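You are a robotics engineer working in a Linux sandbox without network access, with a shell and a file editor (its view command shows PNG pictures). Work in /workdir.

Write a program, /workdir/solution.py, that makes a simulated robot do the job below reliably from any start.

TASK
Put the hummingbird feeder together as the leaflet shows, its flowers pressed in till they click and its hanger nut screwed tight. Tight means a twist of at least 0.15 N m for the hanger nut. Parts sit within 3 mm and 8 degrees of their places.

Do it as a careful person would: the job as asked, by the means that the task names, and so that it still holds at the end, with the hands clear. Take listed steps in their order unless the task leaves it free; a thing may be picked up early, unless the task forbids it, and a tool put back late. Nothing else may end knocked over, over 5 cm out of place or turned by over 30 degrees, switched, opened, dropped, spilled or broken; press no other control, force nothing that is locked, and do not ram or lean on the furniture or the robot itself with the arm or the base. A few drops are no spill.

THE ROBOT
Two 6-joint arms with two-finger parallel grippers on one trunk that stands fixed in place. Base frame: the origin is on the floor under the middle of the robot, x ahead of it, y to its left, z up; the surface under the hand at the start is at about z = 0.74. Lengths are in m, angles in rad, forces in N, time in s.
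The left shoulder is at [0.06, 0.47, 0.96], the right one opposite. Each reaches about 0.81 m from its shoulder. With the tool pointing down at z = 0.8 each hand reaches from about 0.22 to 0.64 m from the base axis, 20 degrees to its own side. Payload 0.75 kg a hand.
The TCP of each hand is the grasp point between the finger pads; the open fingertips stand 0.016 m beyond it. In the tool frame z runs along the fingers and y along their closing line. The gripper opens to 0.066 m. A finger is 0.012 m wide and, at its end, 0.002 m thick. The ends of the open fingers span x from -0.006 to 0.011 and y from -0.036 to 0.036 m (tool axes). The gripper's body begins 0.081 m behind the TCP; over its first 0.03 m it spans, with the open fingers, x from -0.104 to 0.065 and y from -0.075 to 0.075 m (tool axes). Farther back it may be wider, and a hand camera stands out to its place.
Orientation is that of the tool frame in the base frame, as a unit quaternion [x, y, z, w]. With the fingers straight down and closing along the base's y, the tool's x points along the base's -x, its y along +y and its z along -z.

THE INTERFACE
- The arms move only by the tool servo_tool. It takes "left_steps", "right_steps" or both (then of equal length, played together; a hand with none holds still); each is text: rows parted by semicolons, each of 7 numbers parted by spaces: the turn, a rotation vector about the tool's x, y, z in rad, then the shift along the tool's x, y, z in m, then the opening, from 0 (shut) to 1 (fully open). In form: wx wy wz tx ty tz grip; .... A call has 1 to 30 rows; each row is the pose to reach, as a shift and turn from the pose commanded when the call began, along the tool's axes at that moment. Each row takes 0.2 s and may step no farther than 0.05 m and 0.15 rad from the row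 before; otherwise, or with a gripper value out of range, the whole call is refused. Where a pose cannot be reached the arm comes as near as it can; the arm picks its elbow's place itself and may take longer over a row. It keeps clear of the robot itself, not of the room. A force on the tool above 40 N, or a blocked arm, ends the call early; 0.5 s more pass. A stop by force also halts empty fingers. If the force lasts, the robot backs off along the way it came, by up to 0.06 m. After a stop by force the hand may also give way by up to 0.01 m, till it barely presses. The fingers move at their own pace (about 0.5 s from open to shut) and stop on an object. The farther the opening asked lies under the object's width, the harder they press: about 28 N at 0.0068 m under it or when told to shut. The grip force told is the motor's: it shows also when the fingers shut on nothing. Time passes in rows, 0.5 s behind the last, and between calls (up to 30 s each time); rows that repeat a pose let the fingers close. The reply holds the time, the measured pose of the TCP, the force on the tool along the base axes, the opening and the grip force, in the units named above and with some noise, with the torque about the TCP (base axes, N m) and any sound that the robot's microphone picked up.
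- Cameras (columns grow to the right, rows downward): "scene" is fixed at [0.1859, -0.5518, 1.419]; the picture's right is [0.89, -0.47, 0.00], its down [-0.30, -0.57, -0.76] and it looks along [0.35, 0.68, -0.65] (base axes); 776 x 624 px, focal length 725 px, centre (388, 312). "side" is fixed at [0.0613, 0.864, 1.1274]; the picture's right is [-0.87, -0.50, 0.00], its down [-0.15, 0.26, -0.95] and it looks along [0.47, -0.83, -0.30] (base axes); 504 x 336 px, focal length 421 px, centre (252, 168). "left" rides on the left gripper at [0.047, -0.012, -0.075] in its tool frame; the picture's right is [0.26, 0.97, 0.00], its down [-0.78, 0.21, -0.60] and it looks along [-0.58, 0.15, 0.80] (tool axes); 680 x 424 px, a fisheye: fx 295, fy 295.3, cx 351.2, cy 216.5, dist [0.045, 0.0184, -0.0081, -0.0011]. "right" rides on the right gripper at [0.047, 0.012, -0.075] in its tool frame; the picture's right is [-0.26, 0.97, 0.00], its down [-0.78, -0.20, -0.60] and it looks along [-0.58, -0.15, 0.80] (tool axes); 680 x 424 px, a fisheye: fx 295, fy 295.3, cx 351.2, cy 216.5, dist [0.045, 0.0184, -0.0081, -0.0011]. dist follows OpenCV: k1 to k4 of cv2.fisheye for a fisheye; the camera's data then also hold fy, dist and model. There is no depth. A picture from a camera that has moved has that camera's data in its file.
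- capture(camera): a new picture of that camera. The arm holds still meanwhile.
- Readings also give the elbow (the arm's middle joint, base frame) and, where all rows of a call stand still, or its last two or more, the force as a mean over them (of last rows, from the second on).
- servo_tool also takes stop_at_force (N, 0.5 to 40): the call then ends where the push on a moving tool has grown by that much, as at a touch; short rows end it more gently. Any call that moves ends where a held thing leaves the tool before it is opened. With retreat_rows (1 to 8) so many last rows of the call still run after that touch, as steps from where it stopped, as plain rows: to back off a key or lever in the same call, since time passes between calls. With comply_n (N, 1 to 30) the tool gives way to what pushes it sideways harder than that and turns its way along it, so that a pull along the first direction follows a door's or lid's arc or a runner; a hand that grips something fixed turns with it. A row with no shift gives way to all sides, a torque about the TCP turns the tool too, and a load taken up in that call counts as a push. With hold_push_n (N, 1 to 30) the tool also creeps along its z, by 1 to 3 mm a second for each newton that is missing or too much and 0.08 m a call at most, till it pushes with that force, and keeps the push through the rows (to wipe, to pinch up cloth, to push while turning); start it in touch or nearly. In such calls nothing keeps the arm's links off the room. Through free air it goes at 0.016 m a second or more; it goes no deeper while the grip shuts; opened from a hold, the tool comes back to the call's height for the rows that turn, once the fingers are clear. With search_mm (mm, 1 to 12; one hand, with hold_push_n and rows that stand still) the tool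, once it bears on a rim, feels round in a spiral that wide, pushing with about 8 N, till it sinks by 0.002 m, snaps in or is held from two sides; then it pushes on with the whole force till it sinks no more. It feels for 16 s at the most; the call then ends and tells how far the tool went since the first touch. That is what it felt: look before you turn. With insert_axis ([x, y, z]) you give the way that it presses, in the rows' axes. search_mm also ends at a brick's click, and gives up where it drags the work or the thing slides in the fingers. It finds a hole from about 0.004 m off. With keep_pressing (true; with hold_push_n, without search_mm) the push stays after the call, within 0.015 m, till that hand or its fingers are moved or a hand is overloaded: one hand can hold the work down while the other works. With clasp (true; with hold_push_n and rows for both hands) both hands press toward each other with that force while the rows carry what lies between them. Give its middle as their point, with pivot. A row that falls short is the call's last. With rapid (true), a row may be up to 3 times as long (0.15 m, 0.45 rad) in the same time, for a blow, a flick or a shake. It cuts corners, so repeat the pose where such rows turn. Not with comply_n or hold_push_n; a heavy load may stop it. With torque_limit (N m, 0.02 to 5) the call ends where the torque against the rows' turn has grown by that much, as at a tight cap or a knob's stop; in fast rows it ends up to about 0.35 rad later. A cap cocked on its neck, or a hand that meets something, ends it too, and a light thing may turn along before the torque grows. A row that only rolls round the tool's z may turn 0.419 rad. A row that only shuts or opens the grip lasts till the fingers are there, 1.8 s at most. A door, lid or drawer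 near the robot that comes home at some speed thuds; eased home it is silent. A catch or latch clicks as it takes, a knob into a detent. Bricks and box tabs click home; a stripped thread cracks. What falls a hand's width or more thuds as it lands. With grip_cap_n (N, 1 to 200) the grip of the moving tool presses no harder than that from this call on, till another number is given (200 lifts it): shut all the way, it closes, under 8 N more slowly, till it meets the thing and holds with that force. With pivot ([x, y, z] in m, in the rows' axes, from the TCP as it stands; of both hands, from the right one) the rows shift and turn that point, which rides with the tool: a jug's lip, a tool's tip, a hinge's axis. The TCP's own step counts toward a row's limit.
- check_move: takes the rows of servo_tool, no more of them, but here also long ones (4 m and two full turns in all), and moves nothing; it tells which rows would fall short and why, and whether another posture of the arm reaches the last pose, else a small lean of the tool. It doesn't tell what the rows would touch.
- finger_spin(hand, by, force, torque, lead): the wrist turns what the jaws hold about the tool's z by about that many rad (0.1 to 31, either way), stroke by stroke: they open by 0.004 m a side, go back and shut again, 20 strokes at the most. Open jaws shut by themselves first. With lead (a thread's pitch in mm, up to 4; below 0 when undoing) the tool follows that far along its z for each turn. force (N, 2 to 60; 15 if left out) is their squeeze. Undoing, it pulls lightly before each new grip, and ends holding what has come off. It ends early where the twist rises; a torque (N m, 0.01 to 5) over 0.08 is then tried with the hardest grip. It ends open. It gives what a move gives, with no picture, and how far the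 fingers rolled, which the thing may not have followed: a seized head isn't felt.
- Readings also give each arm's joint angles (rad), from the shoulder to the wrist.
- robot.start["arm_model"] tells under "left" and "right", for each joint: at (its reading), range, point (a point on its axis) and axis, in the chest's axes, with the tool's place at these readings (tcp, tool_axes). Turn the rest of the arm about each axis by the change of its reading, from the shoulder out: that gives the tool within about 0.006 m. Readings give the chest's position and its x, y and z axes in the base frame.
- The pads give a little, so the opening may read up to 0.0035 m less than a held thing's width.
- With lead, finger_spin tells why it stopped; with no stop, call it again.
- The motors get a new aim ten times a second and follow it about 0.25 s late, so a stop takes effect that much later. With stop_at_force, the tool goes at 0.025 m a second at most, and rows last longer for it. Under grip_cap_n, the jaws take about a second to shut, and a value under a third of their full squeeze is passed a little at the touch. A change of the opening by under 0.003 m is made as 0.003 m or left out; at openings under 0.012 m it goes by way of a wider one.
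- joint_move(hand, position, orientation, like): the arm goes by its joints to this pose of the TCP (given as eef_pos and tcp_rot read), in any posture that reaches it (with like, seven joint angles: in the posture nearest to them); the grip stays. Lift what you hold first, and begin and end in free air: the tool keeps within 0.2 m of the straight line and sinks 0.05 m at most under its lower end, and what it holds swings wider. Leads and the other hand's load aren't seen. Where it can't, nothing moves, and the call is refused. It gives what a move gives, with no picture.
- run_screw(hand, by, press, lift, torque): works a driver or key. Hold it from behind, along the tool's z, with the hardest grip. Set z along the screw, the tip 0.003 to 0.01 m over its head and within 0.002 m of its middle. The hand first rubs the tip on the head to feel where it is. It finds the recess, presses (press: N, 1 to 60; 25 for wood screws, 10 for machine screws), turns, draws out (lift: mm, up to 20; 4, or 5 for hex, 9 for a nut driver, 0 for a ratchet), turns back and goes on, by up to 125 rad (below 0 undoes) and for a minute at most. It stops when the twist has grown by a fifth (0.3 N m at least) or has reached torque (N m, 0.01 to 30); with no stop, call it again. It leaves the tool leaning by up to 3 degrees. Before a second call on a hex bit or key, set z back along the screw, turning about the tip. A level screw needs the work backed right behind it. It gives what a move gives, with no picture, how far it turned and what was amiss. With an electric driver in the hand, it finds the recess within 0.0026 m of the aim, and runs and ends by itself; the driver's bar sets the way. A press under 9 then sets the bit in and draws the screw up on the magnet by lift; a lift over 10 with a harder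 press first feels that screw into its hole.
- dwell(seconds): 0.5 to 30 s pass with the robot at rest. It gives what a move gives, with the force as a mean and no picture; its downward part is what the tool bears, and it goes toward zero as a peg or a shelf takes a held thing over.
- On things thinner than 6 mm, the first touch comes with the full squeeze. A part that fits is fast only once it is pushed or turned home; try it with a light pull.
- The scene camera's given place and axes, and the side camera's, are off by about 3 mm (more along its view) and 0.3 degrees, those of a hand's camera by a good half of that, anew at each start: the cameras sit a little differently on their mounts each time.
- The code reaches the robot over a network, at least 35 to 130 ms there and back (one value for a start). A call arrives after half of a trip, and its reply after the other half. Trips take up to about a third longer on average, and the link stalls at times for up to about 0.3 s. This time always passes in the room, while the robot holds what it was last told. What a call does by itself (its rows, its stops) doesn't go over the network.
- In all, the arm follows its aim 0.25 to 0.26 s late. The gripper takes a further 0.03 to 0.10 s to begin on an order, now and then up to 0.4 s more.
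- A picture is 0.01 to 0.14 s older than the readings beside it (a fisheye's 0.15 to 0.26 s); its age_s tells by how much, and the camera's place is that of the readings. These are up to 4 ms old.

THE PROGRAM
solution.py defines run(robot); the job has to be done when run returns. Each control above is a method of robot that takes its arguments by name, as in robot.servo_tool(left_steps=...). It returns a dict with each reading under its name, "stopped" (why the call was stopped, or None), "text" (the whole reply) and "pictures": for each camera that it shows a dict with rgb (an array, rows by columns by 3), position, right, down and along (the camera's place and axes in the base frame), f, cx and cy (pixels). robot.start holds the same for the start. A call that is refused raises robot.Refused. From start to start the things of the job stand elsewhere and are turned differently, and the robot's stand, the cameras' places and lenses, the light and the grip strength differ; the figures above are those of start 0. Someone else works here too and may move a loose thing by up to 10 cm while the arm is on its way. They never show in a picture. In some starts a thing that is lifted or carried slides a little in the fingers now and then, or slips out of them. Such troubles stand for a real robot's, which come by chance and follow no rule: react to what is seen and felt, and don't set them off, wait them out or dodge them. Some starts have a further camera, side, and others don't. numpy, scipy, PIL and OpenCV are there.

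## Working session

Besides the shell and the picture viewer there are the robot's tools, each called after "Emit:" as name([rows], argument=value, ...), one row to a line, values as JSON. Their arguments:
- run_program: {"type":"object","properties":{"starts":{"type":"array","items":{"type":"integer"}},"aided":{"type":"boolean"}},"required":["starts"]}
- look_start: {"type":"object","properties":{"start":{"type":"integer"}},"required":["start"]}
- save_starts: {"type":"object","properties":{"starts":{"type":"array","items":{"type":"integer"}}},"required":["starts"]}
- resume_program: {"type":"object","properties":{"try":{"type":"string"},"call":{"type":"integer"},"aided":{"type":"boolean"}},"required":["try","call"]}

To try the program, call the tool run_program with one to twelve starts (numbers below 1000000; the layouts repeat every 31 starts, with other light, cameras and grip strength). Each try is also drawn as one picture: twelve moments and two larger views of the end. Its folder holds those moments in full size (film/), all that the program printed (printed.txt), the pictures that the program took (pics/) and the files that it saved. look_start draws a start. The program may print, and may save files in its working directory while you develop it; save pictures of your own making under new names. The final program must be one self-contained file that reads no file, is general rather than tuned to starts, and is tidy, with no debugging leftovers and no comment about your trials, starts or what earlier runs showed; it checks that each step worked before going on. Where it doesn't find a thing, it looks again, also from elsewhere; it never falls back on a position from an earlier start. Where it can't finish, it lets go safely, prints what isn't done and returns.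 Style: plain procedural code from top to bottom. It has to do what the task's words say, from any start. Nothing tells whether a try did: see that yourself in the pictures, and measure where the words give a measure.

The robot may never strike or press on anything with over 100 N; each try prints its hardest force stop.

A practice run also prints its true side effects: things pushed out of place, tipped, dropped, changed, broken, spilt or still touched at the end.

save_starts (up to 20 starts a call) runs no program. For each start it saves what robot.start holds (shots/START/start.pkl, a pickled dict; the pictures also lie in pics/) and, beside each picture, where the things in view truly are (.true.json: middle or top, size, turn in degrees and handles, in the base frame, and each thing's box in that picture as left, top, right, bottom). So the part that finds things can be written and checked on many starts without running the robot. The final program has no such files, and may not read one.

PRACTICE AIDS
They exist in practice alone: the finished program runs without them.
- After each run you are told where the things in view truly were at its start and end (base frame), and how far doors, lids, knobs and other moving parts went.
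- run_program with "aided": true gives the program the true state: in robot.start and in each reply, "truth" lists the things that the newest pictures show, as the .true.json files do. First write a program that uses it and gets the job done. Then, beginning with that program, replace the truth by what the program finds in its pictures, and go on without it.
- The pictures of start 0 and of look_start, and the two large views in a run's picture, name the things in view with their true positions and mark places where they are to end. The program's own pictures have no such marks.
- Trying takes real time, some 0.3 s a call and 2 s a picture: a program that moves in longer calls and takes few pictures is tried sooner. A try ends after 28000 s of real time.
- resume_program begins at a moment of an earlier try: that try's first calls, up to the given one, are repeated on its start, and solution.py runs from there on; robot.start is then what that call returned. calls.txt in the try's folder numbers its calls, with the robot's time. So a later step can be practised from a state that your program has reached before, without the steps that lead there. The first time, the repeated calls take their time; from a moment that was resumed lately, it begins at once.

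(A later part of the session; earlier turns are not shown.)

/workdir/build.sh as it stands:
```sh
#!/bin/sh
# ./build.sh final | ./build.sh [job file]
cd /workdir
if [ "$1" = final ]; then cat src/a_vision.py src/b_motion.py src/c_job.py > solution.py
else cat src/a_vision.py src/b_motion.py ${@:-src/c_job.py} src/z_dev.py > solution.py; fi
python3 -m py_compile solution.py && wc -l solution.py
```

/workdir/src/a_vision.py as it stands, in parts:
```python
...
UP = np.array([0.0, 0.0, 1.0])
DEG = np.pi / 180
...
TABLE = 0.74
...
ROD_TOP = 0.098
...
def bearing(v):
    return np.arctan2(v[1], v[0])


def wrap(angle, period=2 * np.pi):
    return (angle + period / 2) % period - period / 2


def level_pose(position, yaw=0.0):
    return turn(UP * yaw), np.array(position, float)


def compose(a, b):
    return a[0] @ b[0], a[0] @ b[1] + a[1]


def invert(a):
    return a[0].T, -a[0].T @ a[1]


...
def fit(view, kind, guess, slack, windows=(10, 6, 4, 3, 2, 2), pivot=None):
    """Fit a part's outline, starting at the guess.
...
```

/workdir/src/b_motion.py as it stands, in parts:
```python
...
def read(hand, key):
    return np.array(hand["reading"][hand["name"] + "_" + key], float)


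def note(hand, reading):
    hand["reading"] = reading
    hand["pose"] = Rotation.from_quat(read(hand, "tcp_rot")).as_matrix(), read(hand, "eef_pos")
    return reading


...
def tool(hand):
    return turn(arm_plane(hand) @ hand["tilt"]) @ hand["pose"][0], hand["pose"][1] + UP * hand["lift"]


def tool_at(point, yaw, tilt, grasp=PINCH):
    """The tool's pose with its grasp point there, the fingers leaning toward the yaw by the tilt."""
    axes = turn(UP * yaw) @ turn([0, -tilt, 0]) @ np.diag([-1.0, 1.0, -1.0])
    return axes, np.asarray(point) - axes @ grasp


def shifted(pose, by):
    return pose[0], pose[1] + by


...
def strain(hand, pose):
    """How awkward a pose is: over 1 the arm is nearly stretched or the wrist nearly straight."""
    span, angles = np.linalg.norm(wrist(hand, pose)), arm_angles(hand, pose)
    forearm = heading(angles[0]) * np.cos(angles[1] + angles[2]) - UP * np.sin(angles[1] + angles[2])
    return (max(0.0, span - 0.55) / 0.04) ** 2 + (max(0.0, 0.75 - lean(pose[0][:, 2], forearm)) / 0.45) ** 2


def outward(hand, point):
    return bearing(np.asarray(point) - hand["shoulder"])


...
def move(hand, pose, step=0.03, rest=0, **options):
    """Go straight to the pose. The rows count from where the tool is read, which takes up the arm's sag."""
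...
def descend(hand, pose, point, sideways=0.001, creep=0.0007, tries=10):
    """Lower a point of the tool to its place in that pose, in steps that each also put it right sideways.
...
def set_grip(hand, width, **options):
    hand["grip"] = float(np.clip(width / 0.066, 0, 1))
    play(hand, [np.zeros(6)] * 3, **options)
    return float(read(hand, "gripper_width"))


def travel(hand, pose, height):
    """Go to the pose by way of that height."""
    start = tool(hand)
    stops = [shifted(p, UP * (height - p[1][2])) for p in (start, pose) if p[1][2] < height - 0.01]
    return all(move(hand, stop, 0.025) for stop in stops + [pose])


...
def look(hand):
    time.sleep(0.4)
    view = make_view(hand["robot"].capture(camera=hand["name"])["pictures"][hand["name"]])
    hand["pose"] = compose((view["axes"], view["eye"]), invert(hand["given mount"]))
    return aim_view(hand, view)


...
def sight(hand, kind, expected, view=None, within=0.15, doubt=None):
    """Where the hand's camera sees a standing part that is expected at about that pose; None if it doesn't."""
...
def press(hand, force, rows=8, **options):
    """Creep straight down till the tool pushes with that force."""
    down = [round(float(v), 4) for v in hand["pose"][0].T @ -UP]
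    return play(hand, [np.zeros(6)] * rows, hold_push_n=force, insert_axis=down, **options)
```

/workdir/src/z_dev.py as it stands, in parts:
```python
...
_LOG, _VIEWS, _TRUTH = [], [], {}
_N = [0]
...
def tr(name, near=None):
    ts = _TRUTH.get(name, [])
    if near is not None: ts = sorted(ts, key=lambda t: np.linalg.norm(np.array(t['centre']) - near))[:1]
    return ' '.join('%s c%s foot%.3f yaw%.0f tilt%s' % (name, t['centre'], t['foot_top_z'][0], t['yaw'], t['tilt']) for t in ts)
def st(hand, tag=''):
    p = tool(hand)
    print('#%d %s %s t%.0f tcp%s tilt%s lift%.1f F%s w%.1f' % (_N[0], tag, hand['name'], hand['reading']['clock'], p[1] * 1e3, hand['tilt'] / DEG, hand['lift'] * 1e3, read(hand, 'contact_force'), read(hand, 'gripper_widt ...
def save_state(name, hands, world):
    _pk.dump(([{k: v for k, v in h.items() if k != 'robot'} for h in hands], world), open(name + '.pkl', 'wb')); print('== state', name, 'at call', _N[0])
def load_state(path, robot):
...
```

```bash
cd /workdir && for f in e3 e5 e6 e7 e8 e10; do echo "=== $f"; cat exp/$f.py; done; cat tools/ov.py
```

```text
=== e3

def survey(hands, world):
    for hand in hands:
        hand["grip"] = 1.0
        travel(hand, tool_at([0.33, 0.02 + 0.21 * hand["side"], 0.99], 0.0, 0.0), 0.95)
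    scene = make_view(hands[0]["robot"].capture(camera="scene")["pictures"]["scene"])
    for kind in ("dish", "cover", "holder", "cup", "nut"):
        result = find(scene, kind, TABLE, (0.002, 0.001))
        if result:
            world[kind] = levelled(result)
    for hand in hands:
        view = look(hand)
        m0 = hand["mount"]
        calibrate_mount(hand, view)
        print('mount', (hand["mount"][1] - m0[1]) * 1e3, turn_vector(hand["mount"][0] @ m0[0].T) / DEG, view['dev']['fits']['fingers']['score'])
        for kind in ("dish", "cover") if hand["name"] == "left" else ("dish", "holder", "cup", "nut"):
            result = find(view, kind, TABLE, (0.04 if kind in ("dish", "cover") else 0.001, 0.005))
            if result:
                p = correct(hand, view, result)
                print(kind, p[1] * 1e3, world.get(kind, p)[1] * 1e3, result['score']); st(hand)
                world.setdefault(kind, p)

def choose_site(world):
    grid = np.stack(np.meshgrid(np.arange(0.29, 0.46, 0.005), np.arange(-0.05, 0.25, 0.005), [TABLE]), -1).reshape(-1, 3)
    things = np.vstack([place(world["holder"], segment([-0.11, 0, 0], [0.11, 0, 0], 12)[0]), world["cup"][1], world["nut"][1]])
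    room = flat_distance(grid[:, None], things).min(1)
    return grid[np.argmin(flat_distance(grid, [0.06, -0.47, 0]) + 5 * np.maximum(0, 0.15 - room))]

def run(robot):
    hands = left, right = [make_hand(robot, n, robot.start) for n in ("left", "right")]
    world = {}
    survey(hands, world)
    site = choose_site(world); print('site', site * 1e3)
    dish = world["dish"]
    grasp = easy_pose(left, dish[1] + UP * 0.075)
    axes = grasp[0]
    def at(p): return axes, p - axes @ PINCH
    for h in (0.075, 0.035):
        travel(left, at(dish[1] + UP * (0.075 + h)), 0.9 if h > 0.05 else 0)
        dish = sight(left, "dish", dish); print('dish', dish[1] * 1e3, tr('feeder dish')); st(left)
    settle(left, at(dish[1] + UP * 0.075), 0.0015, 0.003); st(left, 'at rod')
    dish = sight(left, "dish", dish); print('dish', dish[1] * 1e3, tr('feeder dish')); st(left)
    settle(left, at(dish[1] + UP * 0.075), 0.001, 0.003); st(left, 'at rod')
    set_grip(left, 0.0); st(left, 'shut')
    held = compose(invert(tool(left)), dish)
    move(left, shifted(tool(left), UP * 0.05), 0.015); st(left, 'lifted')
    yaw = outward(left, site) + 0.3
    tilt = lean(-axes[:, 2])
    down = tool_at(site + UP * 0.075, yaw, tilt)
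    move(left, shifted(down, UP * 0.05), 0.02); st(left, 'over site')
    v = look(left); r = fit(v, "dish", compose(tool(left), held), (0.1, 0.01, 0.005, 0.005)); print('held dish', r['pose'][1] * 1e3, r['change'][:2] / DEG, r['score'], tr('feeder dish'))
    settle(left, shifted(down, UP * 0.01), 0.004, 0.002); st(left, 'low')
    move(left, shifted(down, UP * -0.002), 0.004); st(left, 'down')
    set_grip(left, 0.066); st(left, 'open')
    move(left, shifted(down, UP * 0.045), 0.015)
    move(left, tool_at(site + UP * 0.125, 0.0, 0.0)); settle(left, tool_at(site + UP * 0.125, 0.0, 0.0), 0.002, 0.002)
    dish = sight(left, "dish", level_pose(site)); print('dish', dish[1] * 1e3, tr('feeder dish')); st(left)
    world["dish"] = dish
    save_state('s1', hands, world)
    cover = world["cover"]
    axes = tool_at(cover[1], outward(left, cover[1]), 0.0)[0]
    for h in (0.09, 0.03):
        travel(left, at(cover[1] + UP * (0.024 + h)), 0.88 if h > 0.05 else 0)
        cover = sight(left, "cover", cover); print('cover', cover[1] * 1e3, tr('feeder cover')); st(left)
    settle(left, at(cover[1] + UP * 0.024), 0.001, 0.0015); st(left, 'at boss')
    cover = sight(left, "cover", cover); print('cover', cover[1] * 1e3, tr('feeder cover')); st(left)
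    settle(left, at(cover[1] + UP * 0.024), 0.001, 0.0015); st(left, 'at boss')
    set_grip(left, 0.0); st(left, 'shut')
    held = compose(invert(tool(left)), cover)
    move(left, shifted(tool(left), UP * 0.115), 0.015); st(left, 'lifted')
    move(left, tool_at(dish[1] + UP * 0.139, 0.0, 0.0), 0.02)
    settle(left, tool_at(dish[1] + UP * 0.135, 0.0, 0.0)); st(left, 'over rod')
    v = look(left); r = fit(v, "cover", compose(tool(left), held), (0.1, 0.1, 0.005, 0.005)); print('held cover', r['pose'][1] * 1e3, r['change'] * [57, 57, 57, 1e3, 1e3, 1e3], r['score'], tr('feeder cover'))
    world["cover"] = r['pose']; world['held'] = compose(invert(tool(left)), r['pose'])
    yaw = outward(right, dish[1]) + 0.25
    travel(right, tool_at(dish[1] - heading(yaw) * 0.2 + UP * 0.18, yaw, 0.3), 0.95); st(right, 'watch')
    v = look(right)
    d = sight(right, "dish", dish, v); print('dish by right', d and d[1] * 1e3, tr('feeder dish')); st(right)
    r = fit(v, "cover", shifted(world["cover"], d[1] - dish[1]), (0.1, 0.1, 0.005, 0.005), (16, 10, 6, 4, 3, 2, 2)); print('cover by right', r['pose'][1] * 1e3, r['change'] * [57, 57, 57, 1e3, 1e3, 1e3], r['score'], tr('feeder cover'))
    robot.capture(camera='scene'); print(tr('feeder cover'), tr('feeder dish'))
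    save_state('s2', hands, world)
=== e5
def run(robot):
    hands, world = load_state('/workdir/runs/007_start0/s2.pkl', robot); left, right = hands
    dish, held, yaw = world['dish'], world['held'], world['yaw']
    def cov(p): return compose(level_pose(p, yaw), invert(held))
    def rel(tag):
        c = compose(tool(left), held)
        print(_N[0], tag, 't', left['reading']['clock'], (c[1] - dish[1]) * 1e3, 'tilt', c[0][:2, 2] / DEG, 'F', read(left, 'contact_force'), tr('feeder cover')[13:], tr('feeder dish')[12:])
    robot.capture(camera='right')
    for off, search in (((0.009, 0), 0), ((0.006, 0), 0), ((0.004, 0), 0), ((-0.003, 0), 0), ((0, 0.004), 0), ((0.005, 0), 6)):
        o = np.array([*off, 0]) + (np.array(_TRUTH['feeder dish'][0]['centre']) - [0.286, -0.058, 0.789]) * [1, 1, 0]
        settle(left, cov(dish[1] + o + UP * 0.097), 0.001, 0.003, 5, held[1]); rel('hover %s' % (off,))
        press(left, 3, 8); rel('  pressed')
        if search: press(left, 8, 8, search_mm=search); rel('  searched')
        else: press(left, 3, 8); rel('  pressed')
        robot.capture(camera='right'); rel('  later')
        move(left, shifted(tool(left), UP * (0.86 - compose(tool(left), held)[1][2])), 0.01)
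=== e6
def run(robot):
    hands, world = load_state('/workdir/runs/007_start0/s3.pkl', robot); left, right = hands
    move(left, tool_at([0.33, 0.25, 0.97], 0.0, 0.0))
    def at(p): return axes, p - axes @ PINCH
    cover = level_pose(world['rdish'][1] + UP * 0.027, world['yaw'])
    holder = world['holder']
    tilt = 15 * DEG
    right["grip"] = 0.042 / 0.066
    axes = tool_at(cover[1], outward(right, cover[1]) - 0.4, tilt)[0]
    travel(right, at(cover[1] + UP * 0.11 - heading(outward(right, cover[1])) * 0.03), 0.88)
    cover = sight(right, 'cover', cover); print('cover', cover[1] * 1e3, bearing(cover[0][:, 0]) / DEG, tr('feeder cover')); st(right)
    axes = tool_at(holder[1], outward(right, holder[1]) - 0.4, tilt)[0]
    move(right, at(holder[1] + UP * 0.14))
    holder = sight(right, 'holder', holder); print('holder', holder[1] * 1e3, bearing(holder[0][:, 0]) / DEG, tr('flower holder')); st(right)
    holder = holder[0], holder[1] * [1, 1, 0] + UP * TABLE
    world.update(cover=cover, holder=holder)
    slots = place(holder, [[k * SLOT_PITCH, 0, SLOT_FLOOR] for k in range(-2, 3)])
    slot = slots[np.argmin(flat_distance(slots, right['shoulder']))]
    flower = level_pose(slot, bearing(holder[0][:, 0]) - 18 * DEG)
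    yaw = outward(right, slot) - 0.6; print('strain', strain(right, tool_at(slot, yaw, tilt)))
    axes = tool_at(slot, yaw, tilt)[0]
    move(right, at(slot + UP * 0.07))
    for h in (0.024, 0.0):
        v = look(right)
        r = fit_any_yaw(v, 'flower', flower, (0.001, 0.3, 0.03, 0.003)); flower = levelled(r); print('flower', flower[1] * 1e3, bearing(flower[0][:, 0]) / DEG, r['score'], tr('flower port', slot)); st(right)
        settle(right, at(flower[1] + UP * (0.021 + h)), 0.001, 0.0015); st(right, 'settled')
    v = look(right)
    r = fit(v, 'flower', flower, (0.001, 0.3, 0.03, 0.003)); flower = levelled(r); print('flower', flower[1] * 1e3, bearing(flower[0][:, 0]) / DEG, r['score'], tr('flower port', slot)); st(right)
    print('in tool', compose(invert(tool(right)), flower)[1] * 1e3)
    set_grip(right, 0.0); st(right, 'shut')
    held = compose(invert(tool(right)), flower)
    look(right); print(tr('flower port', slot))
    move(right, shifted(tool(right), UP * 0.04), 0.008); st(right, 'lifted')
    v = look(right); r = fit(v, 'free flower', compose(tool(right), held), (0.1, 0.3, 0.003, 0.003)); print('held', r['pose'][1] * 1e3, r['change'] * [57, 57, 57, 1e3, 1e3, 1e3], r['score'], tr('flower port', slot))
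    held = compose(invert(tool(right)), r['pose'])
    ports = place(cover, heading(np.arange(5) * FIFTH) * PORT_RADIUS + UP * PORT_TOP)
    k = np.argmin(flat_distance(ports, right['shoulder'])); port = ports[k]
    move(right, shifted(tool(right), UP * 0.03))
    axes = tool_at(port, outward(right, port) - 0.5, tilt)[0]
    move(right, at(port + UP * 0.07)); settle(right, at(port + UP * 0.04), 0.003, 0.004)
    v = look(right); cover = sight(right, 'cover', cover, v); print('cover', cover[1] * 1e3, bearing(cover[0][:, 0]) / DEG, tr('feeder cover')); st(right)
    r = fit(v, 'free flower', compose(tool(right), held), (0.1, 0.3, 0.003, 0.003)); print('held', r['pose'][1] * 1e3, r['pose'][0][:2, 2] / DEG, r['change'] * [57, 57, 57, 1e3, 1e3, 1e3], r['score'], tr('flower port', port))
    world.update(cover=cover, held=compose(invert(tool(right)), r['pose']), k=k); save_state('s4', hands, world)
=== e7
def run(robot):
    hands, world = load_state('/workdir/runs/010_start0/s4.pkl', robot); left, right = hands
    cover, held, k = world['cover'], world['held'], world['k']
    held = held[0], held[1] + unit(held[1] - right['mount'][1]) * 0.003
    port = place(cover, heading(k * FIFTH) * PORT_RADIUS + UP * PORT_TOP)
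    yaw = bearing(compose(tool(right), held)[0][:, 0])
    def fl(p): return compose(level_pose(p, yaw), invert(held))
    def rel(tag):
        c = compose(tool(right), held); robot.capture(camera='right')
        t = sorted(_TRUTH['flower port'], key=lambda t: t['centre'][0])[0]; tc = _TRUTH['feeder cover'][0]
        tp = np.array(tc['centre']) + heading((tc['yaw'] - 18) * DEG) * PORT_RADIUS
        print(_N[0], tag, 't', right['reading']['clock'], (c[1] - port) * 1e3, 'tilt', c[0][:2, 2] / DEG, 'F', read(right, 'contact_force'), 'true', (t['centre'] - tp)[:2] * 1e3, t['foot_top_z'], t['tilt'], t['yaw'], tr('feeder cover')[13:])
    settle(right, fl(port + UP * 0.008), 0.001, 0.002, 5, held[1]); rel('hover')
    settle(right, fl(port + UP * 0.002), 0.001, 0.002, 5, held[1]); rel('hover')
    for f in (3, 3, 6, 10, 15, 20, 25):
        press(right, f, 8); rel('pressed %d' % f)
        if 'click' in right['reading']['text']: break
    set_grip(right, 0.04); rel('open')
    move(right, shifted(tool(right), UP * 0.04), 0.01); rel('up')
    save_state('s5', hands, world)
=== e8
def run(robot):
    hands, world = load_state('/workdir/runs/011_start0/s5.pkl', robot); left, right = hands
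    cover = world['cover']
    def at(p): return axes, p - axes @ PINCH
    right['grip'] = 1.0
    cup = level_pose(world['cup'][1] * [1, 1, 0] + UP * TABLE)
    tilt = 20 * DEG
    axes = tool_at(cup[1], outward(right, cup[1]), tilt)[0]
    travel(right, at(cup[1] + UP * 0.09), 0.89)
    for h in (0.04, 0.0):
        cup = sight(right, 'cup', cup); print('cup', cup[1] * 1e3, tr('ant moat cup')); st(right)
        settle(right, at(cup[1] + UP * (0.017 + h)), 0.0015, 0.002); st(right, 'settled')
    cup = sight(right, 'cup', cup); print('cup', cup[1] * 1e3, tr('ant moat cup'))
    set_grip(right, 0.0); st(right, 'shut')
    held = compose(invert(tool(right)), cup); print('held', held[1] * 1e3)
    move(right, shifted(tool(right), UP * 0.125), 0.015); st(right, 'lifted')
    rod = cover[1] + UP * (TABLE + ROD_TOP - cover[1][2])
    axes = tool_at(rod, outward(right, rod) - 0.5, tilt)[0]
    move(right, at(rod + UP * 0.05)); settle(right, at(rod + UP * 0.035), 0.003, 0.004)
    v = look(right); cover = sight(right, 'cover', cover, v); print('cover', cover[1] * 1e3, tr('feeder cover')); st(right)
    r = fit(v, 'cup', compose(tool(right), held), (0.05, 0.3, 0.003, 0.003)); print('held', r['pose'][1] * 1e3, r['pose'][0][:2, 2] / DEG, r['change'] * [57, 57, 57, 1e3, 1e3, 1e3], r['score'], tr('ant moat cup'))
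    held = compose(invert(tool(right)), r['pose']); yaw = bearing(r['pose'][0][:, 0])
    rod = cover[1] + UP * (TABLE + ROD_TOP - cover[1][2])
    def fl(p): return compose(level_pose(p, yaw), invert(held))
    def rel(tag, pic=True):
        c = compose(tool(right), held)
        if pic: robot.capture(camera='right')
        print(_N[0], tag, 't', right['reading']['clock'], (c[1] - rod) * 1e3, 'tilt', c[0][:2, 2] / DEG, 'F', read(right, 'contact_force'), tr('ant moat cup')[13:], tr('feeder dish')[12:])
    world.update(cover=cover, held=held, yaw=yaw, rod=rod); save_state('s6', hands, world)
    for o in ((0.008, 0, 0), (0, 0.004, 0), (-0.003, 0, 0), (0, 0, 0)):
        o = o + (np.array(_TRUTH['feeder dish'][0]['centre']) - [0.288, -0.054, 0.789]) * [1, 1, 0] if 'feeder dish' in _TRUTH else np.array(o)
        settle(right, fl(rod + o + UP * 0.004), 0.001, 0.002, 5, held[1]); rel('hover %s' % (o * 1e3))
        press(right, 3, 8); rel('  pressed')
        if np.linalg.norm(o) > 0.0025 and _N[0] < 50: move(right, fl(rod + o + UP * 0.02), 0.01)
        else: break
    press(right, 3, 24); rel('  pressed')
    set_grip(right, 0.066); rel('open')
    move(right, shifted(tool(right), UP * 0.07), 0.01); rel('up')
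    save_state('s7', hands, world)
=== e10
def run(robot):
    np.set_printoptions(formatter={'float':lambda x:'%4.1f'%x})
    right = make_hand(robot, 'right'); left = make_hand(robot, 'left')
    move(left, tool_at([0.33, 0.3, 0.97], 0.0, 0.0))
    rng = np.random.default_rng(0); _move = globals()['move']; tr_ = []
    def mv(*a, **k):
        r = _move(*a, **k); tr_.append(place(tool(right), pt)); return r
    pt = np.array([0.003, 0, 0.03])
    for i in range(12):
        p = np.array([0.29, 0.0, 0.80]) + rng.uniform(-0.05, 0.05, 3) * [1, 1, 0]
        pose = tool_at(p, outward(right, p) - rng.uniform(0.2, 0.8), rng.choice([0, 0.25]), pt)
        _move(right, shifted(pose, UP * 0.07))
        globals()['move'] = mv; tr_.clear()
        mv(right, shifted(pose, UP * 0.03), 0.015)
        descend(right, shifted(pose, UP * 0.002), pt, 0.0008)
        globals()['move'] = _move
        press(right, 3, 2); tr_.append(place(tool(right), pt))
        A = arm_plane(right); E = (np.array(tr_) - p) @ A * 1e3
        s = place(tool(right), pt); move(right, shifted(tool(right), UP * 0.015), 0.008, 1)
        print(' '.join('%s' % e for e in E), 'lift', (place(tool(right), pt) - s) @ A * 1e3)
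# ov.py run out cols scale crop|- tag-prefixes...   draws fits over the run's pictures
import sys,glob,pickle,cv2,numpy as np,os
run=glob.glob('/workdir/runs/%s*'%sys.argv[1])[0]; out,cols,scale,crop=sys.argv[2],int(sys.argv[3]),float(sys.argv[4]),sys.argv[5]
V=pickle.load(open(run+'/fits.pkl','rb')); files=sorted(glob.glob(run+'/pics/*.png')); L=pickle.load(open(run+'/log.pkl','rb'))
tags=[p['tag'] for k,a,e in L if k!='start' for p in e['pics'].values()]
files=[f for f in files if not os.path.basename(f).startswith('000_')][-len(tags):]
F=dict(zip(tags,files)); ims=[]
want=[int(w) for w in sys.argv[6:]]
for t in tags:
    if want and int(t[:3]) not in want: continue
    im=cv2.imread(F[t]); x0,y0,x1,y1=(0,0,im.shape[1],im.shape[0]) if crop=='-' else map(int,crop.split(','))
    im=cv2.resize(im[y0:y1,x0:x1],None,fx=scale,fy=scale,interpolation=cv2.INTER_CUBIC if scale>1 else cv2.INTER_AREA); txt=t
    for v in V:
        if v['tag']!=t: continue
        for f in v['fits'].values():
            txt+=' %s %.2f'%(f['kind'],f['score'])
            for uv,ok,sh in zip(f['uv'],f['ok'],f['shown']):
                p=(uv-[x0,y0]+.5)*scale-.5
                if sh and abs(p).max()<5000: cv2.circle(im,tuple(int(x) for x in np.round(p*16)),16,(0,255,0) if ok else (255,0,0),-1,cv2.LINE_AA,4)
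    cv2.putText(im,txt,(3,14),0,0.45,(255,0,255),1); ims.append(im)
H=max(i.shape[0] for i in ims);W=max(i.shape[1] for i in ims)
ims=[cv2.copyMakeBorder(i,0,H-i.shape[0],0,W-i.shape[1],0) for i in ims]
while len(ims)%cols: ims.append(np.zeros_like(ims[0]))
cv2.imwrite(out,np.vstack([np.hstack(ims[i:i+cols]) for i in range(0,len(ims),cols)])); print(tags if not want else '')
```

View /workdir/start0/pics/000_scene.png

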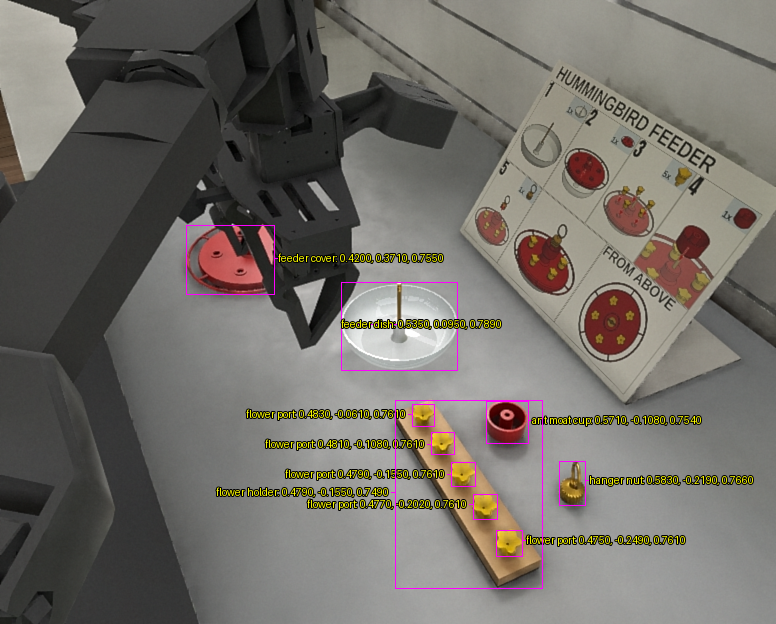

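```bash
cd /workdir && cat > exp/e11.py <<'EOF'
def run(robot):
    hands, world = load_state('/workdir/runs/012_start0/s6.pkl', robot); left, right = hands
    cover, held, yaw, rod = world['cover'], world['held'], world['yaw'], world['rod']
    def fl(p): return compose(level_pose(p, yaw), invert(held))
    def rel(tag, pic=True):
        c = compose(tool(right), held)
        if pic: robot.capture(camera='right')
        cu, di = _TRUTH['ant moat cup'][0], _TRUTH['feeder cover'][0]
        d = (np.array(cu['centre']) - di['centre'])[:2] * 1e3
        print(_N[0], tag, 't', right['reading']['clock'], (c[1] - rod) * 1e3, 'F', read(right, 'contact_force'), 'true', d, 'foot', cu['foot_top_z'][0], 'tilt', cu['tilt'], 'cover', di['centre'], di['tilt'])
        return c[1] - rod, np.append(d, 0) / 1e3
    for o in ((0.003, 0, 0), (0, 0.002, 0), (-0.002, 0, 0), (0, -0.003, 0), (0, 0, 0)):
        e, d = rel('start')
        aim = rod + (e - d) * [1, 1, 0] + o
        descend(right, fl(aim + UP * 0.003), held[1], 0.0008); rel('hover %s' % (np.array(o) * 1e3))
        press(right, 3, 8); e, d = rel('  pressed')
        if e[2] > -0.004:
            press(right, 6, 8, search_mm=4); e, d = rel('  searched')
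        if np.linalg.norm(o) > 0: move(right, shifted(tool(right), UP * (0.025 - e[2])), 0.01, 1)
    press(right, 3, 24); rel('  pressed')
    press(right, 3, 8); rel('  pressed')
    press(right, 1, 5); rel('  relaxed')
    set_grip(right, 0.066); rel('open')
    move(right, shifted(tool(right), UP * 0.07), 0.01); rel('up')
    print(tr('feeder dish'), tr('feeder cover'))
    save_state('s7', hands, world)
EOF
./build.sh exp/e11.py
```

```text
679 solution.py
```

Emit:
resume_program(try="012_start0", call=170, aided=true)

```text
start 0: the program ran to its end; ended at 242 s after 55 calls; force stops 0; side effects: none; picture: runs/015_start0/film.png
truly, at the start (base frame, m): feeder dish middle [0.535, 0.095, 0.789], turned -121.0 degrees; feeder cover middle [0.42, 0.371, 0.755], turned -109.0 degrees; ant moat cup middle [0.571, -0.108, 0.754], turned -122.0 degrees; flower port middle [0.483, -0.061, 0.761], turned -92.0 degrees; flower port middle [0.481, -0.108, 0.761], turned -92.0 degrees; flower port middle [0.479, -0.155, 0.761], turned -92.0 degrees; flower port middle [0.477, -0.202, 0.761], turned -92.0 degrees; flower port middle [0.475, -0.249, 0.761], turned -92.0 degrees; hanger nut middle [0.583, -0.219, 0.766], turned -119.0 degrees; flower holder middle [0.479, -0.155, 0.749], turned -92.0 degrees
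truly, at the end (base frame, m): feeder dish middle [0.284, -0.057, 0.789], turned -131.0 degrees; feeder cover middle [0.283, -0.057, 0.782], turned -92.0 degrees; ant moat cup middle [0.284, -0.056, 0.811], turned -125.0 degrees; flower port middle [0.482, -0.063, 0.761], turned -93.0 degrees; flower port middle [0.479, -0.11, 0.761], turned -93.0 degrees; flower port middle [0.477, -0.157, 0.761], turned -93.0 degrees; flower port middle [0.474, -0.204, 0.761], turned -93.0 degrees; flower port middle [0.265, -0.108, 0.784], turned -52.0 degrees; hanger nut middle [0.583, -0.219, 0.766], turned -119.0 degrees; flower holder middle [0.477, -0.157, 0.749], turned -93.0 degrees
] F [ 0.9 -1.3  2.5] true [-2. -4.] foot 0.857 tilt 0 cover [0.287, -0.055, 0.782] 0
4 hover [3. 0. 0.] t 191.6 [ 2.8 -0.8 -1.1] F [-3.8 -6.7  1.2] true [ 3. -1.] foot 0.836 tilt 0 cover [0.287, -0.055, 0.782] 0
6   pressed t 193.8 [  5.4   4.2 -14.6] F [-0.7 -0.7  2.6] true [1. 1.] foot 0.822 tilt 1 cover [0.291, -0.052, 0.782] 0
8 start t 195.5 [ 4.3  0.6 15.8] F [-0.2  1.  -5.1] true [1. 0.] foot 0.852 tilt 0 cover [0.29, -0.055, 0.782] 0
13 hover [0. 2. 0.] t 199.4 [0.4 1.3 0.8] F [-3.4 -6.7  0.8] true [-3.  1.] foot 0.838 tilt 0 cover [0.29, -0.055, 0.782] 0
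15   pressed t 201.7 [  3.5   5.  -13.2] F [0.8 0.8 3.7] true [1. 1.] foot 0.823 tilt 1 cover [0.289, -0.051, 0.782] 0
17 start t 203.3 [ 1.4  0.6 19. ] F [-0.7  0.3 -5.2] true [ 0. -2.] foot 0.856 tilt 0 cover [0.289, -0.053, 0.782] 0
22 hover [-2.  0.  0.] t 207.2 [-0.6  2.3  1.8] F [ 0.2 -0.2  2.2] true [-3.  0.] foot 0.838 tilt 0 cover [0.289, -0.053, 0.782] 0
24   pressed t 209.5 [ 0.5  1.7 -9. ] F [0.3 0.4 3.3] true [0. 0.] foot 0.828 tilt 0 cover [0.287, -0.053, 0.782] 0
26 start t 211.1 [-0.8  0.5 18.6] F [-0.1 -0.4 -5.2] true [1. 1.] foot 0.855 tilt 0 cover [0.285, -0.056, 0.782] 0
33 hover [ 0. -3.  0.] t 217.0 [-2.  -2.8  3.1] F [1.2 0.7 2.4] true [-1. -2.] foot 0.839 tilt 1 cover [0.285, -0.056, 0.782] 0
35   pressed t 219.2 [ -2.3  -1.9 -10.4] F [0.5 1.  3. ] true [0. 0.] foot 0.826 tilt 1 cover [0.284, -0.057, 0.782] 0
37 start t 220.9 [-2.9 -3.6 20.8] F [ 0.5  0.3 -5.5] true [0. 0.] foot 0.857 tilt 1 cover [0.284, -0.059, 0.782] 0
43 hover [0. 0. 0.] t 226.0 [-3.4 -3.8  1. ] F [1.6 1.5 3. ] true [-1.  0.] foot 0.838 tilt 1 cover [0.284, -0.059, 0.782] 0
45   pressed t 228.2 [ -3.6  -3.2 -12.2] F [0.9 1.6 3.1] true [0. 0.] foot 0.824 tilt 1 cover [0.283, -0.058, 0.782] 0
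47   pressed t 233.7 [ -2.   -1.6 -39.5] F [0.8 1.7 9.1] true [1. 2.] foot 0.797 tilt 1 cover [0.283, -0.058, 0.782] 0
49   pressed t 235.9 [ -2.1  -1.6 -39.5] F [1.1 1.1 7. ] true [1. 2.] foot 0.797 tilt 1 cover [0.283, -0.058, 0.782] 0
51   relaxed t 237.5 [ -2.2  -1.7 -39.5] F [1.6 1.4 3.2] true [1. 2.] foot 0.797 tilt 1 cover [0.283, -0.058, 0.782] 0
53 open t 239.8 [ -1.4  -0.7 -39.1] F [0.7 2.2 0.4] true [1. 1.] foot 0.797 tilt 0 cover [0.283, -0.057, 0.782] 0
55 up t 241.8 [-4.  -4.7 25.1] F [ 0.   0.4 -5.8] true [1. 1.] foot 0.797 tilt 0 cover [0.283, -0.057, 0.782] 0
feeder dish c[0.284, -0.057, 0.789] foot0.740 yaw-131 tilt0 feeder cover c[0.283, -0.057, 0.782] foot0.767 yaw-92 tilt0
== state s7 at call 55
```

```bash
cd /workdir && head -3 runs/015_start0/printed.txt; tail -3 runs/015_start0/calls.txt | cut -c1-150; python3 - <<'EOF'
import json
for t in json.load(open('/workdir/shots/0/pics/000_scene.true.json')) if True else []:
    if 'nut' in str(t.get('name') if isinstance(t,dict) else t): print(t)
EOF
```

```text
1 start t 189.1 [-1.7 -3.9 20.3] F [ 0.9 -1.3  2.5] true [-2. -4.] foot 0.857 tilt 0 cover [0.287, -0.055, 0.782] 0
4 hover [3. 0. 0.] t 191.6 [ 2.8 -0.8 -1.1] F [-3.8 -6.7  1.2] true [ 3. -1.] foot 0.836 tilt 0 cover [0.287, -0.055, 0.782] 0
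6   pressed t 193.8 [  5.4   4.2 -14.6] F [-0.7 -0.7  2.6] true [1. 1.] foot 0.822 tilt 1 cover [0.291, -0.052, 0.782] 0
223 239.9 s capture
224 241.8 s servo_tool
225 241.9 s capture
```

View /workdir/runs/015_start0/film.png

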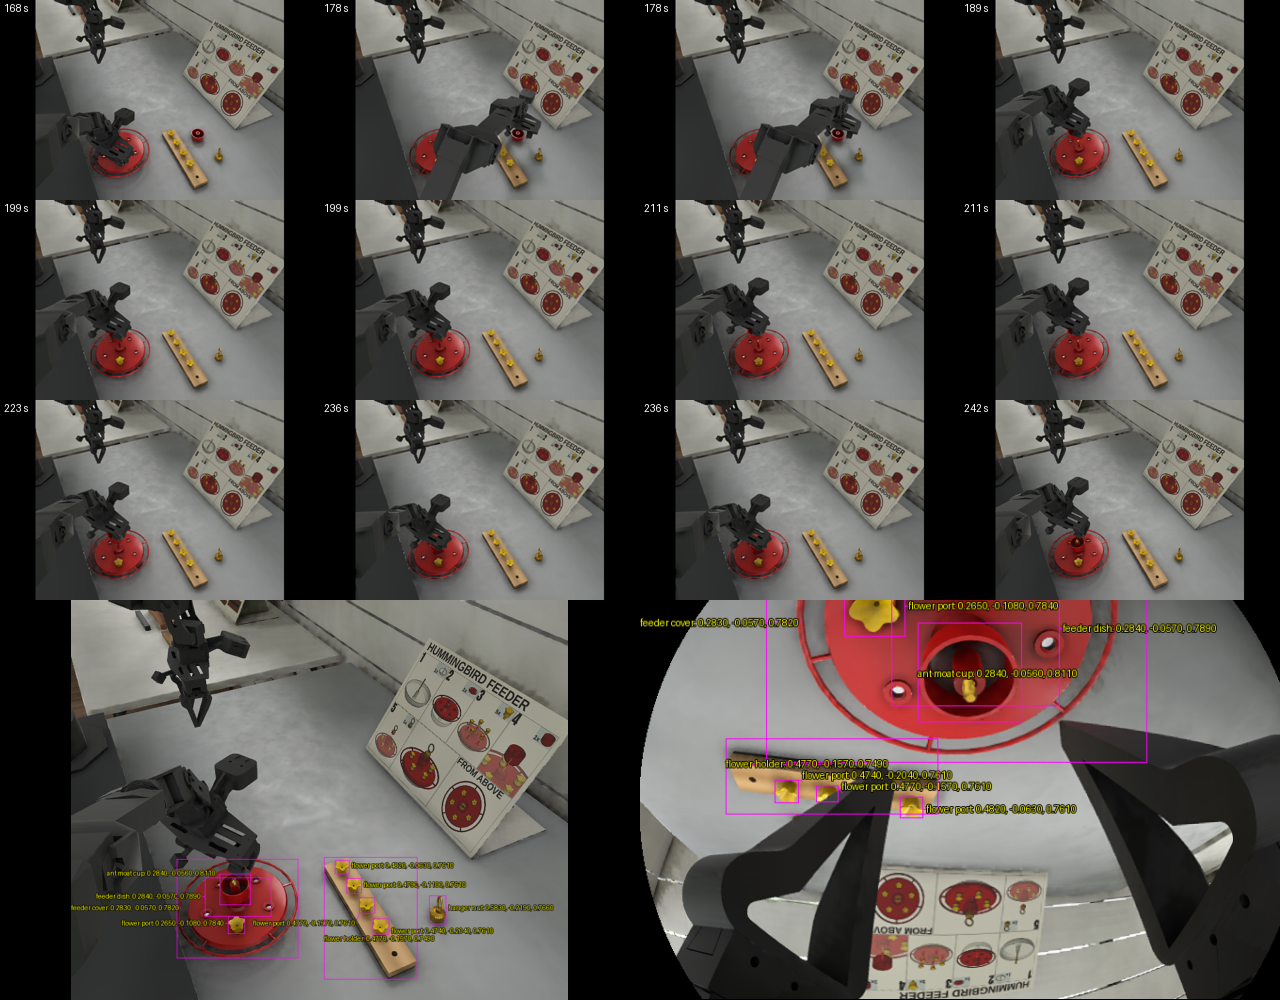

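```bash
cd /workdir
cat > exp/e12.py <<'EOF'
def run(robot):
    hands, world = load_state('/workdir/runs/015_start0/s7.pkl', robot); left, right = hands
    cover = world['cover']
    G = np.array([0, 0, 0.009])
    nut = level_pose(world['nut'][1] * [1, 1, 0] + UP * TABLE, bearing(world['nut'][0][:, 0]))
    out = outward(right, nut[1])
    travel(right, tool_at(nut[1] + UP * 0.1, out, 0.2), 0.9)
    nut = sight(right, 'nut', nut); print('nut', nut[1] * 1e3, bearing(nut[0][:, 0]) / DEG, tr('hanger nut')); st(right)
    yaw = out + wrap(bearing(nut[0][:, 0]) - out, np.pi)
    print('yaw', yaw / DEG, out / DEG, strain(right, tool_at(nut[1] + UP * 0.01, yaw, 0, G)))
    right['grip'] = 0.05 / 0.066
    move(right, tool_at(nut[1] + UP * 0.065, yaw, 0, G))
    for h in (0.025, 0.0):
        nut = sight(right, 'nut', nut); print('nut', nut[1] * 1e3, bearing(nut[0][:, 0]) / DEG, tr('hanger nut')); st(right)
        yaw = out + wrap(bearing(nut[0][:, 0]) - out, np.pi)
        descend(right, tool_at(nut[1] + UP * (0.011 + h), yaw, 0, G), G); st(right, 'settled')
    nut = sight(right, 'nut', nut); print('nut', nut[1] * 1e3, tr('hanger nut'), 'in tool', compose(invert(tool(right)), nut)[1] * 1e3)
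    set_grip(right, 0.0); st(right, 'shut')
    held = compose(invert(tool(right)), nut)
    move(right, shifted(tool(right), UP * 0.04), 0.015); st(right, 'lifted')
    v = look(right); r = fit(v, 'nut', compose(tool(right), held), (0.05, 0.3, 0.003, 0.003)); print('held', r['pose'][1] * 1e3, r['pose'][0][:2, 2] / DEG, r['change'] * [57, 57, 57, 1e3, 1e3, 1e3], r['score'], tr('hanger nut'))
    held = compose(invert(tool(right)), r['pose']); print('held', held[1] * 1e3)
    rod = cover[1] + UP * (TABLE + ROD_TOP - cover[1][2])
    yaw = outward(right, rod) - 0.5
    travel(right, tool_at(rod + UP * 0.06, yaw, 0, G), 0.9)
    v = look(right); cover = sight(right, 'cover', cover, v); print('cover', cover[1] * 1e3, tr('feeder cover')); st(right)
    cup = sight(right, 'cup', level_pose(cover[1] + UP * 0.03), v); print('cup', cup and cup[1] * 1e3, tr('ant moat cup'))
    rod = cover[1] + UP * (TABLE + ROD_TOP - cover[1][2])
    world.update(cover=cover, held=held, yaw=yaw, rod=rod)
    def rel(tag, pic=True):
        c = compose(tool(right), held)
        if pic: look(right)
        cu, di = _TRUTH['hanger nut'][0], _TRUTH['feeder cover'][0]
        d = (np.array(cu['centre']) - di['centre'])[:2] * 1e3
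        print(_N[0], tag, 't', right['reading']['clock'], (c[1] - rod) * 1e3, 'F', read(right, 'contact_force'), 'Tz %.2f' % read(right, 'torque')[2], 'true', d, 'foot', cu['foot_top_z'][0], 'tilt', cu['tilt'], 'yaw', cu['yaw'], 'cover', di['centre'], di['tilt'], di['yaw'])
    descend(right, tool_at(rod + UP * 0.004, yaw, 0, held[1]), held[1], 0.0008); rel('hover')
    save_state('s8', hands, world)
    press(right, 3, 8); rel('pressed')
    press(right, 3, 8); rel('pressed')
    save_state('s9', hands, world)
    note(right, robot.finger_spin(hand='right', by=6.3, force=20, torque=0.25, lead=1.0)); rel('spun')
    print(right['reading']['text'][:1500])
    print(_TRUTH['hanger nut'])
EOF
./build.sh exp/e12.py
```

```text
696 solution.py
```

Emit:
resume_program(try="015_start0", call=225, aided=true)

```text
start 0: the program ran to its end; ended at 249 s after 5 calls; force stops 0; side effects: none; picture: runs/016_start0/film.png
truly, at the start (base frame, m): feeder dish middle [0.535, 0.095, 0.789], turned -121.0 degrees; feeder cover middle [0.42, 0.371, 0.755], turned -109.0 degrees; ant moat cup middle [0.571, -0.108, 0.754], turned -122.0 degrees; flower port middle [0.483, -0.061, 0.761], turned -92.0 degrees; flower port middle [0.481, -0.108, 0.761], turned -92.0 degrees; flower port middle [0.479, -0.155, 0.761], turned -92.0 degrees; flower port middle [0.477, -0.202, 0.761], turned -92.0 degrees; flower port middle [0.475, -0.249, 0.761], turned -92.0 degrees; hanger nut middle [0.583, -0.219, 0.766], turned -119.0 degrees; flower holder middle [0.479, -0.155, 0.749], turned -92.0 degrees
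truly, at the end (base frame, m): feeder dish middle [0.284, -0.057, 0.789], turned -131.0 degrees; feeder cover middle [0.283, -0.057, 0.782], turned -92.0 degrees; ant moat cup middle [0.284, -0.056, 0.811], turned -125.0 degrees; flower port middle [0.482, -0.063, 0.761], turned -93.0 degrees; flower port middle [0.479, -0.11, 0.761], turned -93.0 degrees; flower port middle [0.477, -0.157, 0.761], turned -93.0 degrees; flower port middle [0.474, -0.204, 0.761], turned -93.0 degrees; flower port middle [0.265, -0.108, 0.784], turned -52.0 degrees; hanger nut middle [0.583, -0.219, 0.766], turned -119.0 degrees; flower holder middle [0.477, -0.157, 0.749], turned -93.0 degrees; feeder leaflet middle [0.831, 0.061, 0.873], turned -93.0 degrees
nut [ 586.8 -221.3  733.6] 64.95546551832103 hanger nut c[0.583, -0.219, 0.766] foot0.740 yaw-119 tilt0
#3  right t246 tcp[ 594.2 -211.5  843.8] tilt[-0.1 -1.3  0. ] lift4.1 F[1.  1.4 2.7] w65.9
yaw 64.95546551832103 25.51041631544511 0.6642557891328518
Traceback (most recent call last):
  File "solution.py", line 693, in run
    try: _run(_Proxy(robot))
         ~~~~^^^^^^^^^^^^^^^
  File "solution.py", line 609, in run
    nut = sight(right, 'nut', nut); print('nut', nut[1] * 1e3, bearing(nut[0][:, 0]) / DEG, tr('hanger nut')); st(right)
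                                                 ~~~^^^
TypeError: 'NoneType' object is not subscriptable
```

```bash
cd /workdir && cat runs/016_start0/printed.txt | cut -c1-400
```

```text
nut [ 586.8 -221.3  733.6] 64.95546551832103 hanger nut c[0.583, -0.219, 0.766] foot0.740 yaw-119 tilt0
#3  right t246 tcp[ 594.2 -211.5  843.8] tilt[-0.1 -1.3  0. ] lift4.1 F[1.  1.4 2.7] w65.9
yaw 64.95546551832103 25.51041631544511 0.6642557891328518
Traceback (most recent call last):
  File "solution.py", line 693, in run
    try: _run(_Proxy(robot))
         ~~~~^^^^^^^^^^^^^^^
  File "solution.py", line 609, in run
    nut = sight(right, 'nut', nut); print('nut', nut[1] * 1e3, bearing(nut[0][:, 0]) / DEG, tr('hanger nut')); st(right)
                                                 ~~~^^^
TypeError: 'NoneType' object is not subscriptable
```

```bash
cd /workdir && python3 tools/ov.py 016 view/g.png 2 1 -
```

```text
['003_right', '005_right']
```

View /workdir/view/g.png

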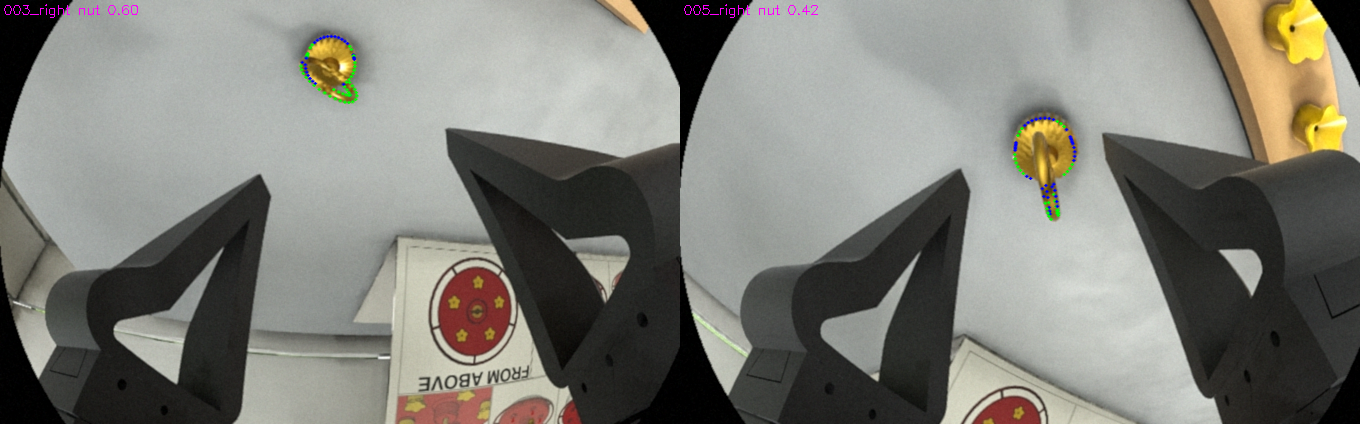

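```bash
cd /workdir && cat tools/vis.py | head -40; cat > tools/ch.py <<'EOF'
# ch.py png x0 y0 size : shows the channels
import sys,cv2,numpy as np
rows=[]
for spec in sys.argv[1:]:
    f,x,y,s=spec.split(','); x,y,s=int(x),int(y),int(s)
    rgb=cv2.imread(f)[:,:,::-1].astype(np.float32); top=rgb.max(2); grey=(top-rgb.min(2)<0.3*top)&(top>70); n=rgb/np.median(rgb[grey],axis=0)
    r,g,b=cv2.split(n[y:y+s,x:x+s]); out=[rgb[y:y+s,x:x+s,::-1].astype(np.uint8)]
    for c in (g-b,(g-b)/(g+b+.08),(r-b)/(r+b+.08),1-b):
        out.append(cv2.cvtColor(np.uint8(np.clip(c*220+30,0,255)),cv2.COLOR_GRAY2BGR))
    rows.append(np.hstack([cv2.resize(o,(300,300),interpolation=cv2.INTER_CUBIC) for o in out]))
cv2.imwrite('/workdir/view/g.png',np.vstack(rows))
EOF
ls runs/016_start0/pics | tail -4; python3 tools/ch.py $(ls runs/016_start0/pics/*right.png | tail -2 | head -1),280,20,100 $(ls runs/016_start0/pics/*right.png | tail -1),305,105,120
```

```text
import numpy as np, cv2, pickle
from scipy.spatial.transform import Rotation as Rot
from scipy.ndimage import map_coordinates, gaussian_filter1d
UP=np.array([0,0,1.])
def unit(v): return v/np.linalg.norm(v,axis=-1,keepdims=True)
def rv(w): return Rot.from_rotvec(w).as_matrix()
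def camR(pic): 
    R=np.stack([pic['right'],pic['down'],pic['along']],1); u,_,v=np.linalg.svd(R); return u@v
def pix(pic,P):
    Q=(P-pic['position'])@camR(pic)
    if 'dist' not in pic: return Q[...,:2]/Q[...,2:]*pic['f']+[pic['cx'],pic['cy']]
    r=np.hypot(Q[...,0],Q[...,1])+1e-12; t=np.arctan2(r,Q[...,2]); k=pic['dist']
    d=t*(1+k[0]*t**2+k[1]*t**4+k[2]*t**6+k[3]*t**8)/r
    return Q[...,:2]*d[...,None]*[pic['f'],pic['fy']]+[pic['cx'],pic['cy']]
def ray(pic,uv):
    q=(np.asarray(uv,float)-[pic['cx'],pic['cy']])/[pic['f'],pic.get('fy',pic['f'])]
    if 'dist' in pic:
        d=np.linalg.norm(q,axis=-1,keepdims=True)+1e-12; t=d.copy(); k=pic['dist']
        for _ in range(12): t=d/(1+k[0]*t**2+k[1]*t**4+k[2]*t**6+k[3]*t**8)
        Q=np.concatenate([q/d*np.sin(t),np.cos(t)],-1)
    else: Q=unit(np.concatenate([q,np.ones_like(q[...,:1])],-1))
    return Q@camR(pic).T
def onplane(pic,uv,z):
    d=ray(pic,uv); return pic['position']+d*((z-pic['position'][2])/d[...,2:])
def pics_of(run):
    L=pickle.load(open(f'/workdir/runs/{run}/log.pkl','rb')); out=[]; last=None
    for i,(k,a,d) in enumerate(L):
        if 'left_eef_pos' in d: last=d
        for c,p in d['pics'].items():
            p=dict(p); p['cam']=c; p['i']=i; p['read']=last; out.append(p)
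    return out
def rectify(pic,centre,half,n=600,z=None):
    g=np.linspace(-half,half,n); X,Y=np.meshgrid(-g,-g,indexing='ij')
    P=np.stack([X+centre[0],Y+centre[1],0*X+centre[2]],-1); uv=pix(pic,P).astype(np.float32)
    return cv2.remap(pic['rgb'],uv[...,0],uv[...,1],cv2.INTER_CUBIC)
270_right.json
270_right.png
273_right.json
273_right.png
```

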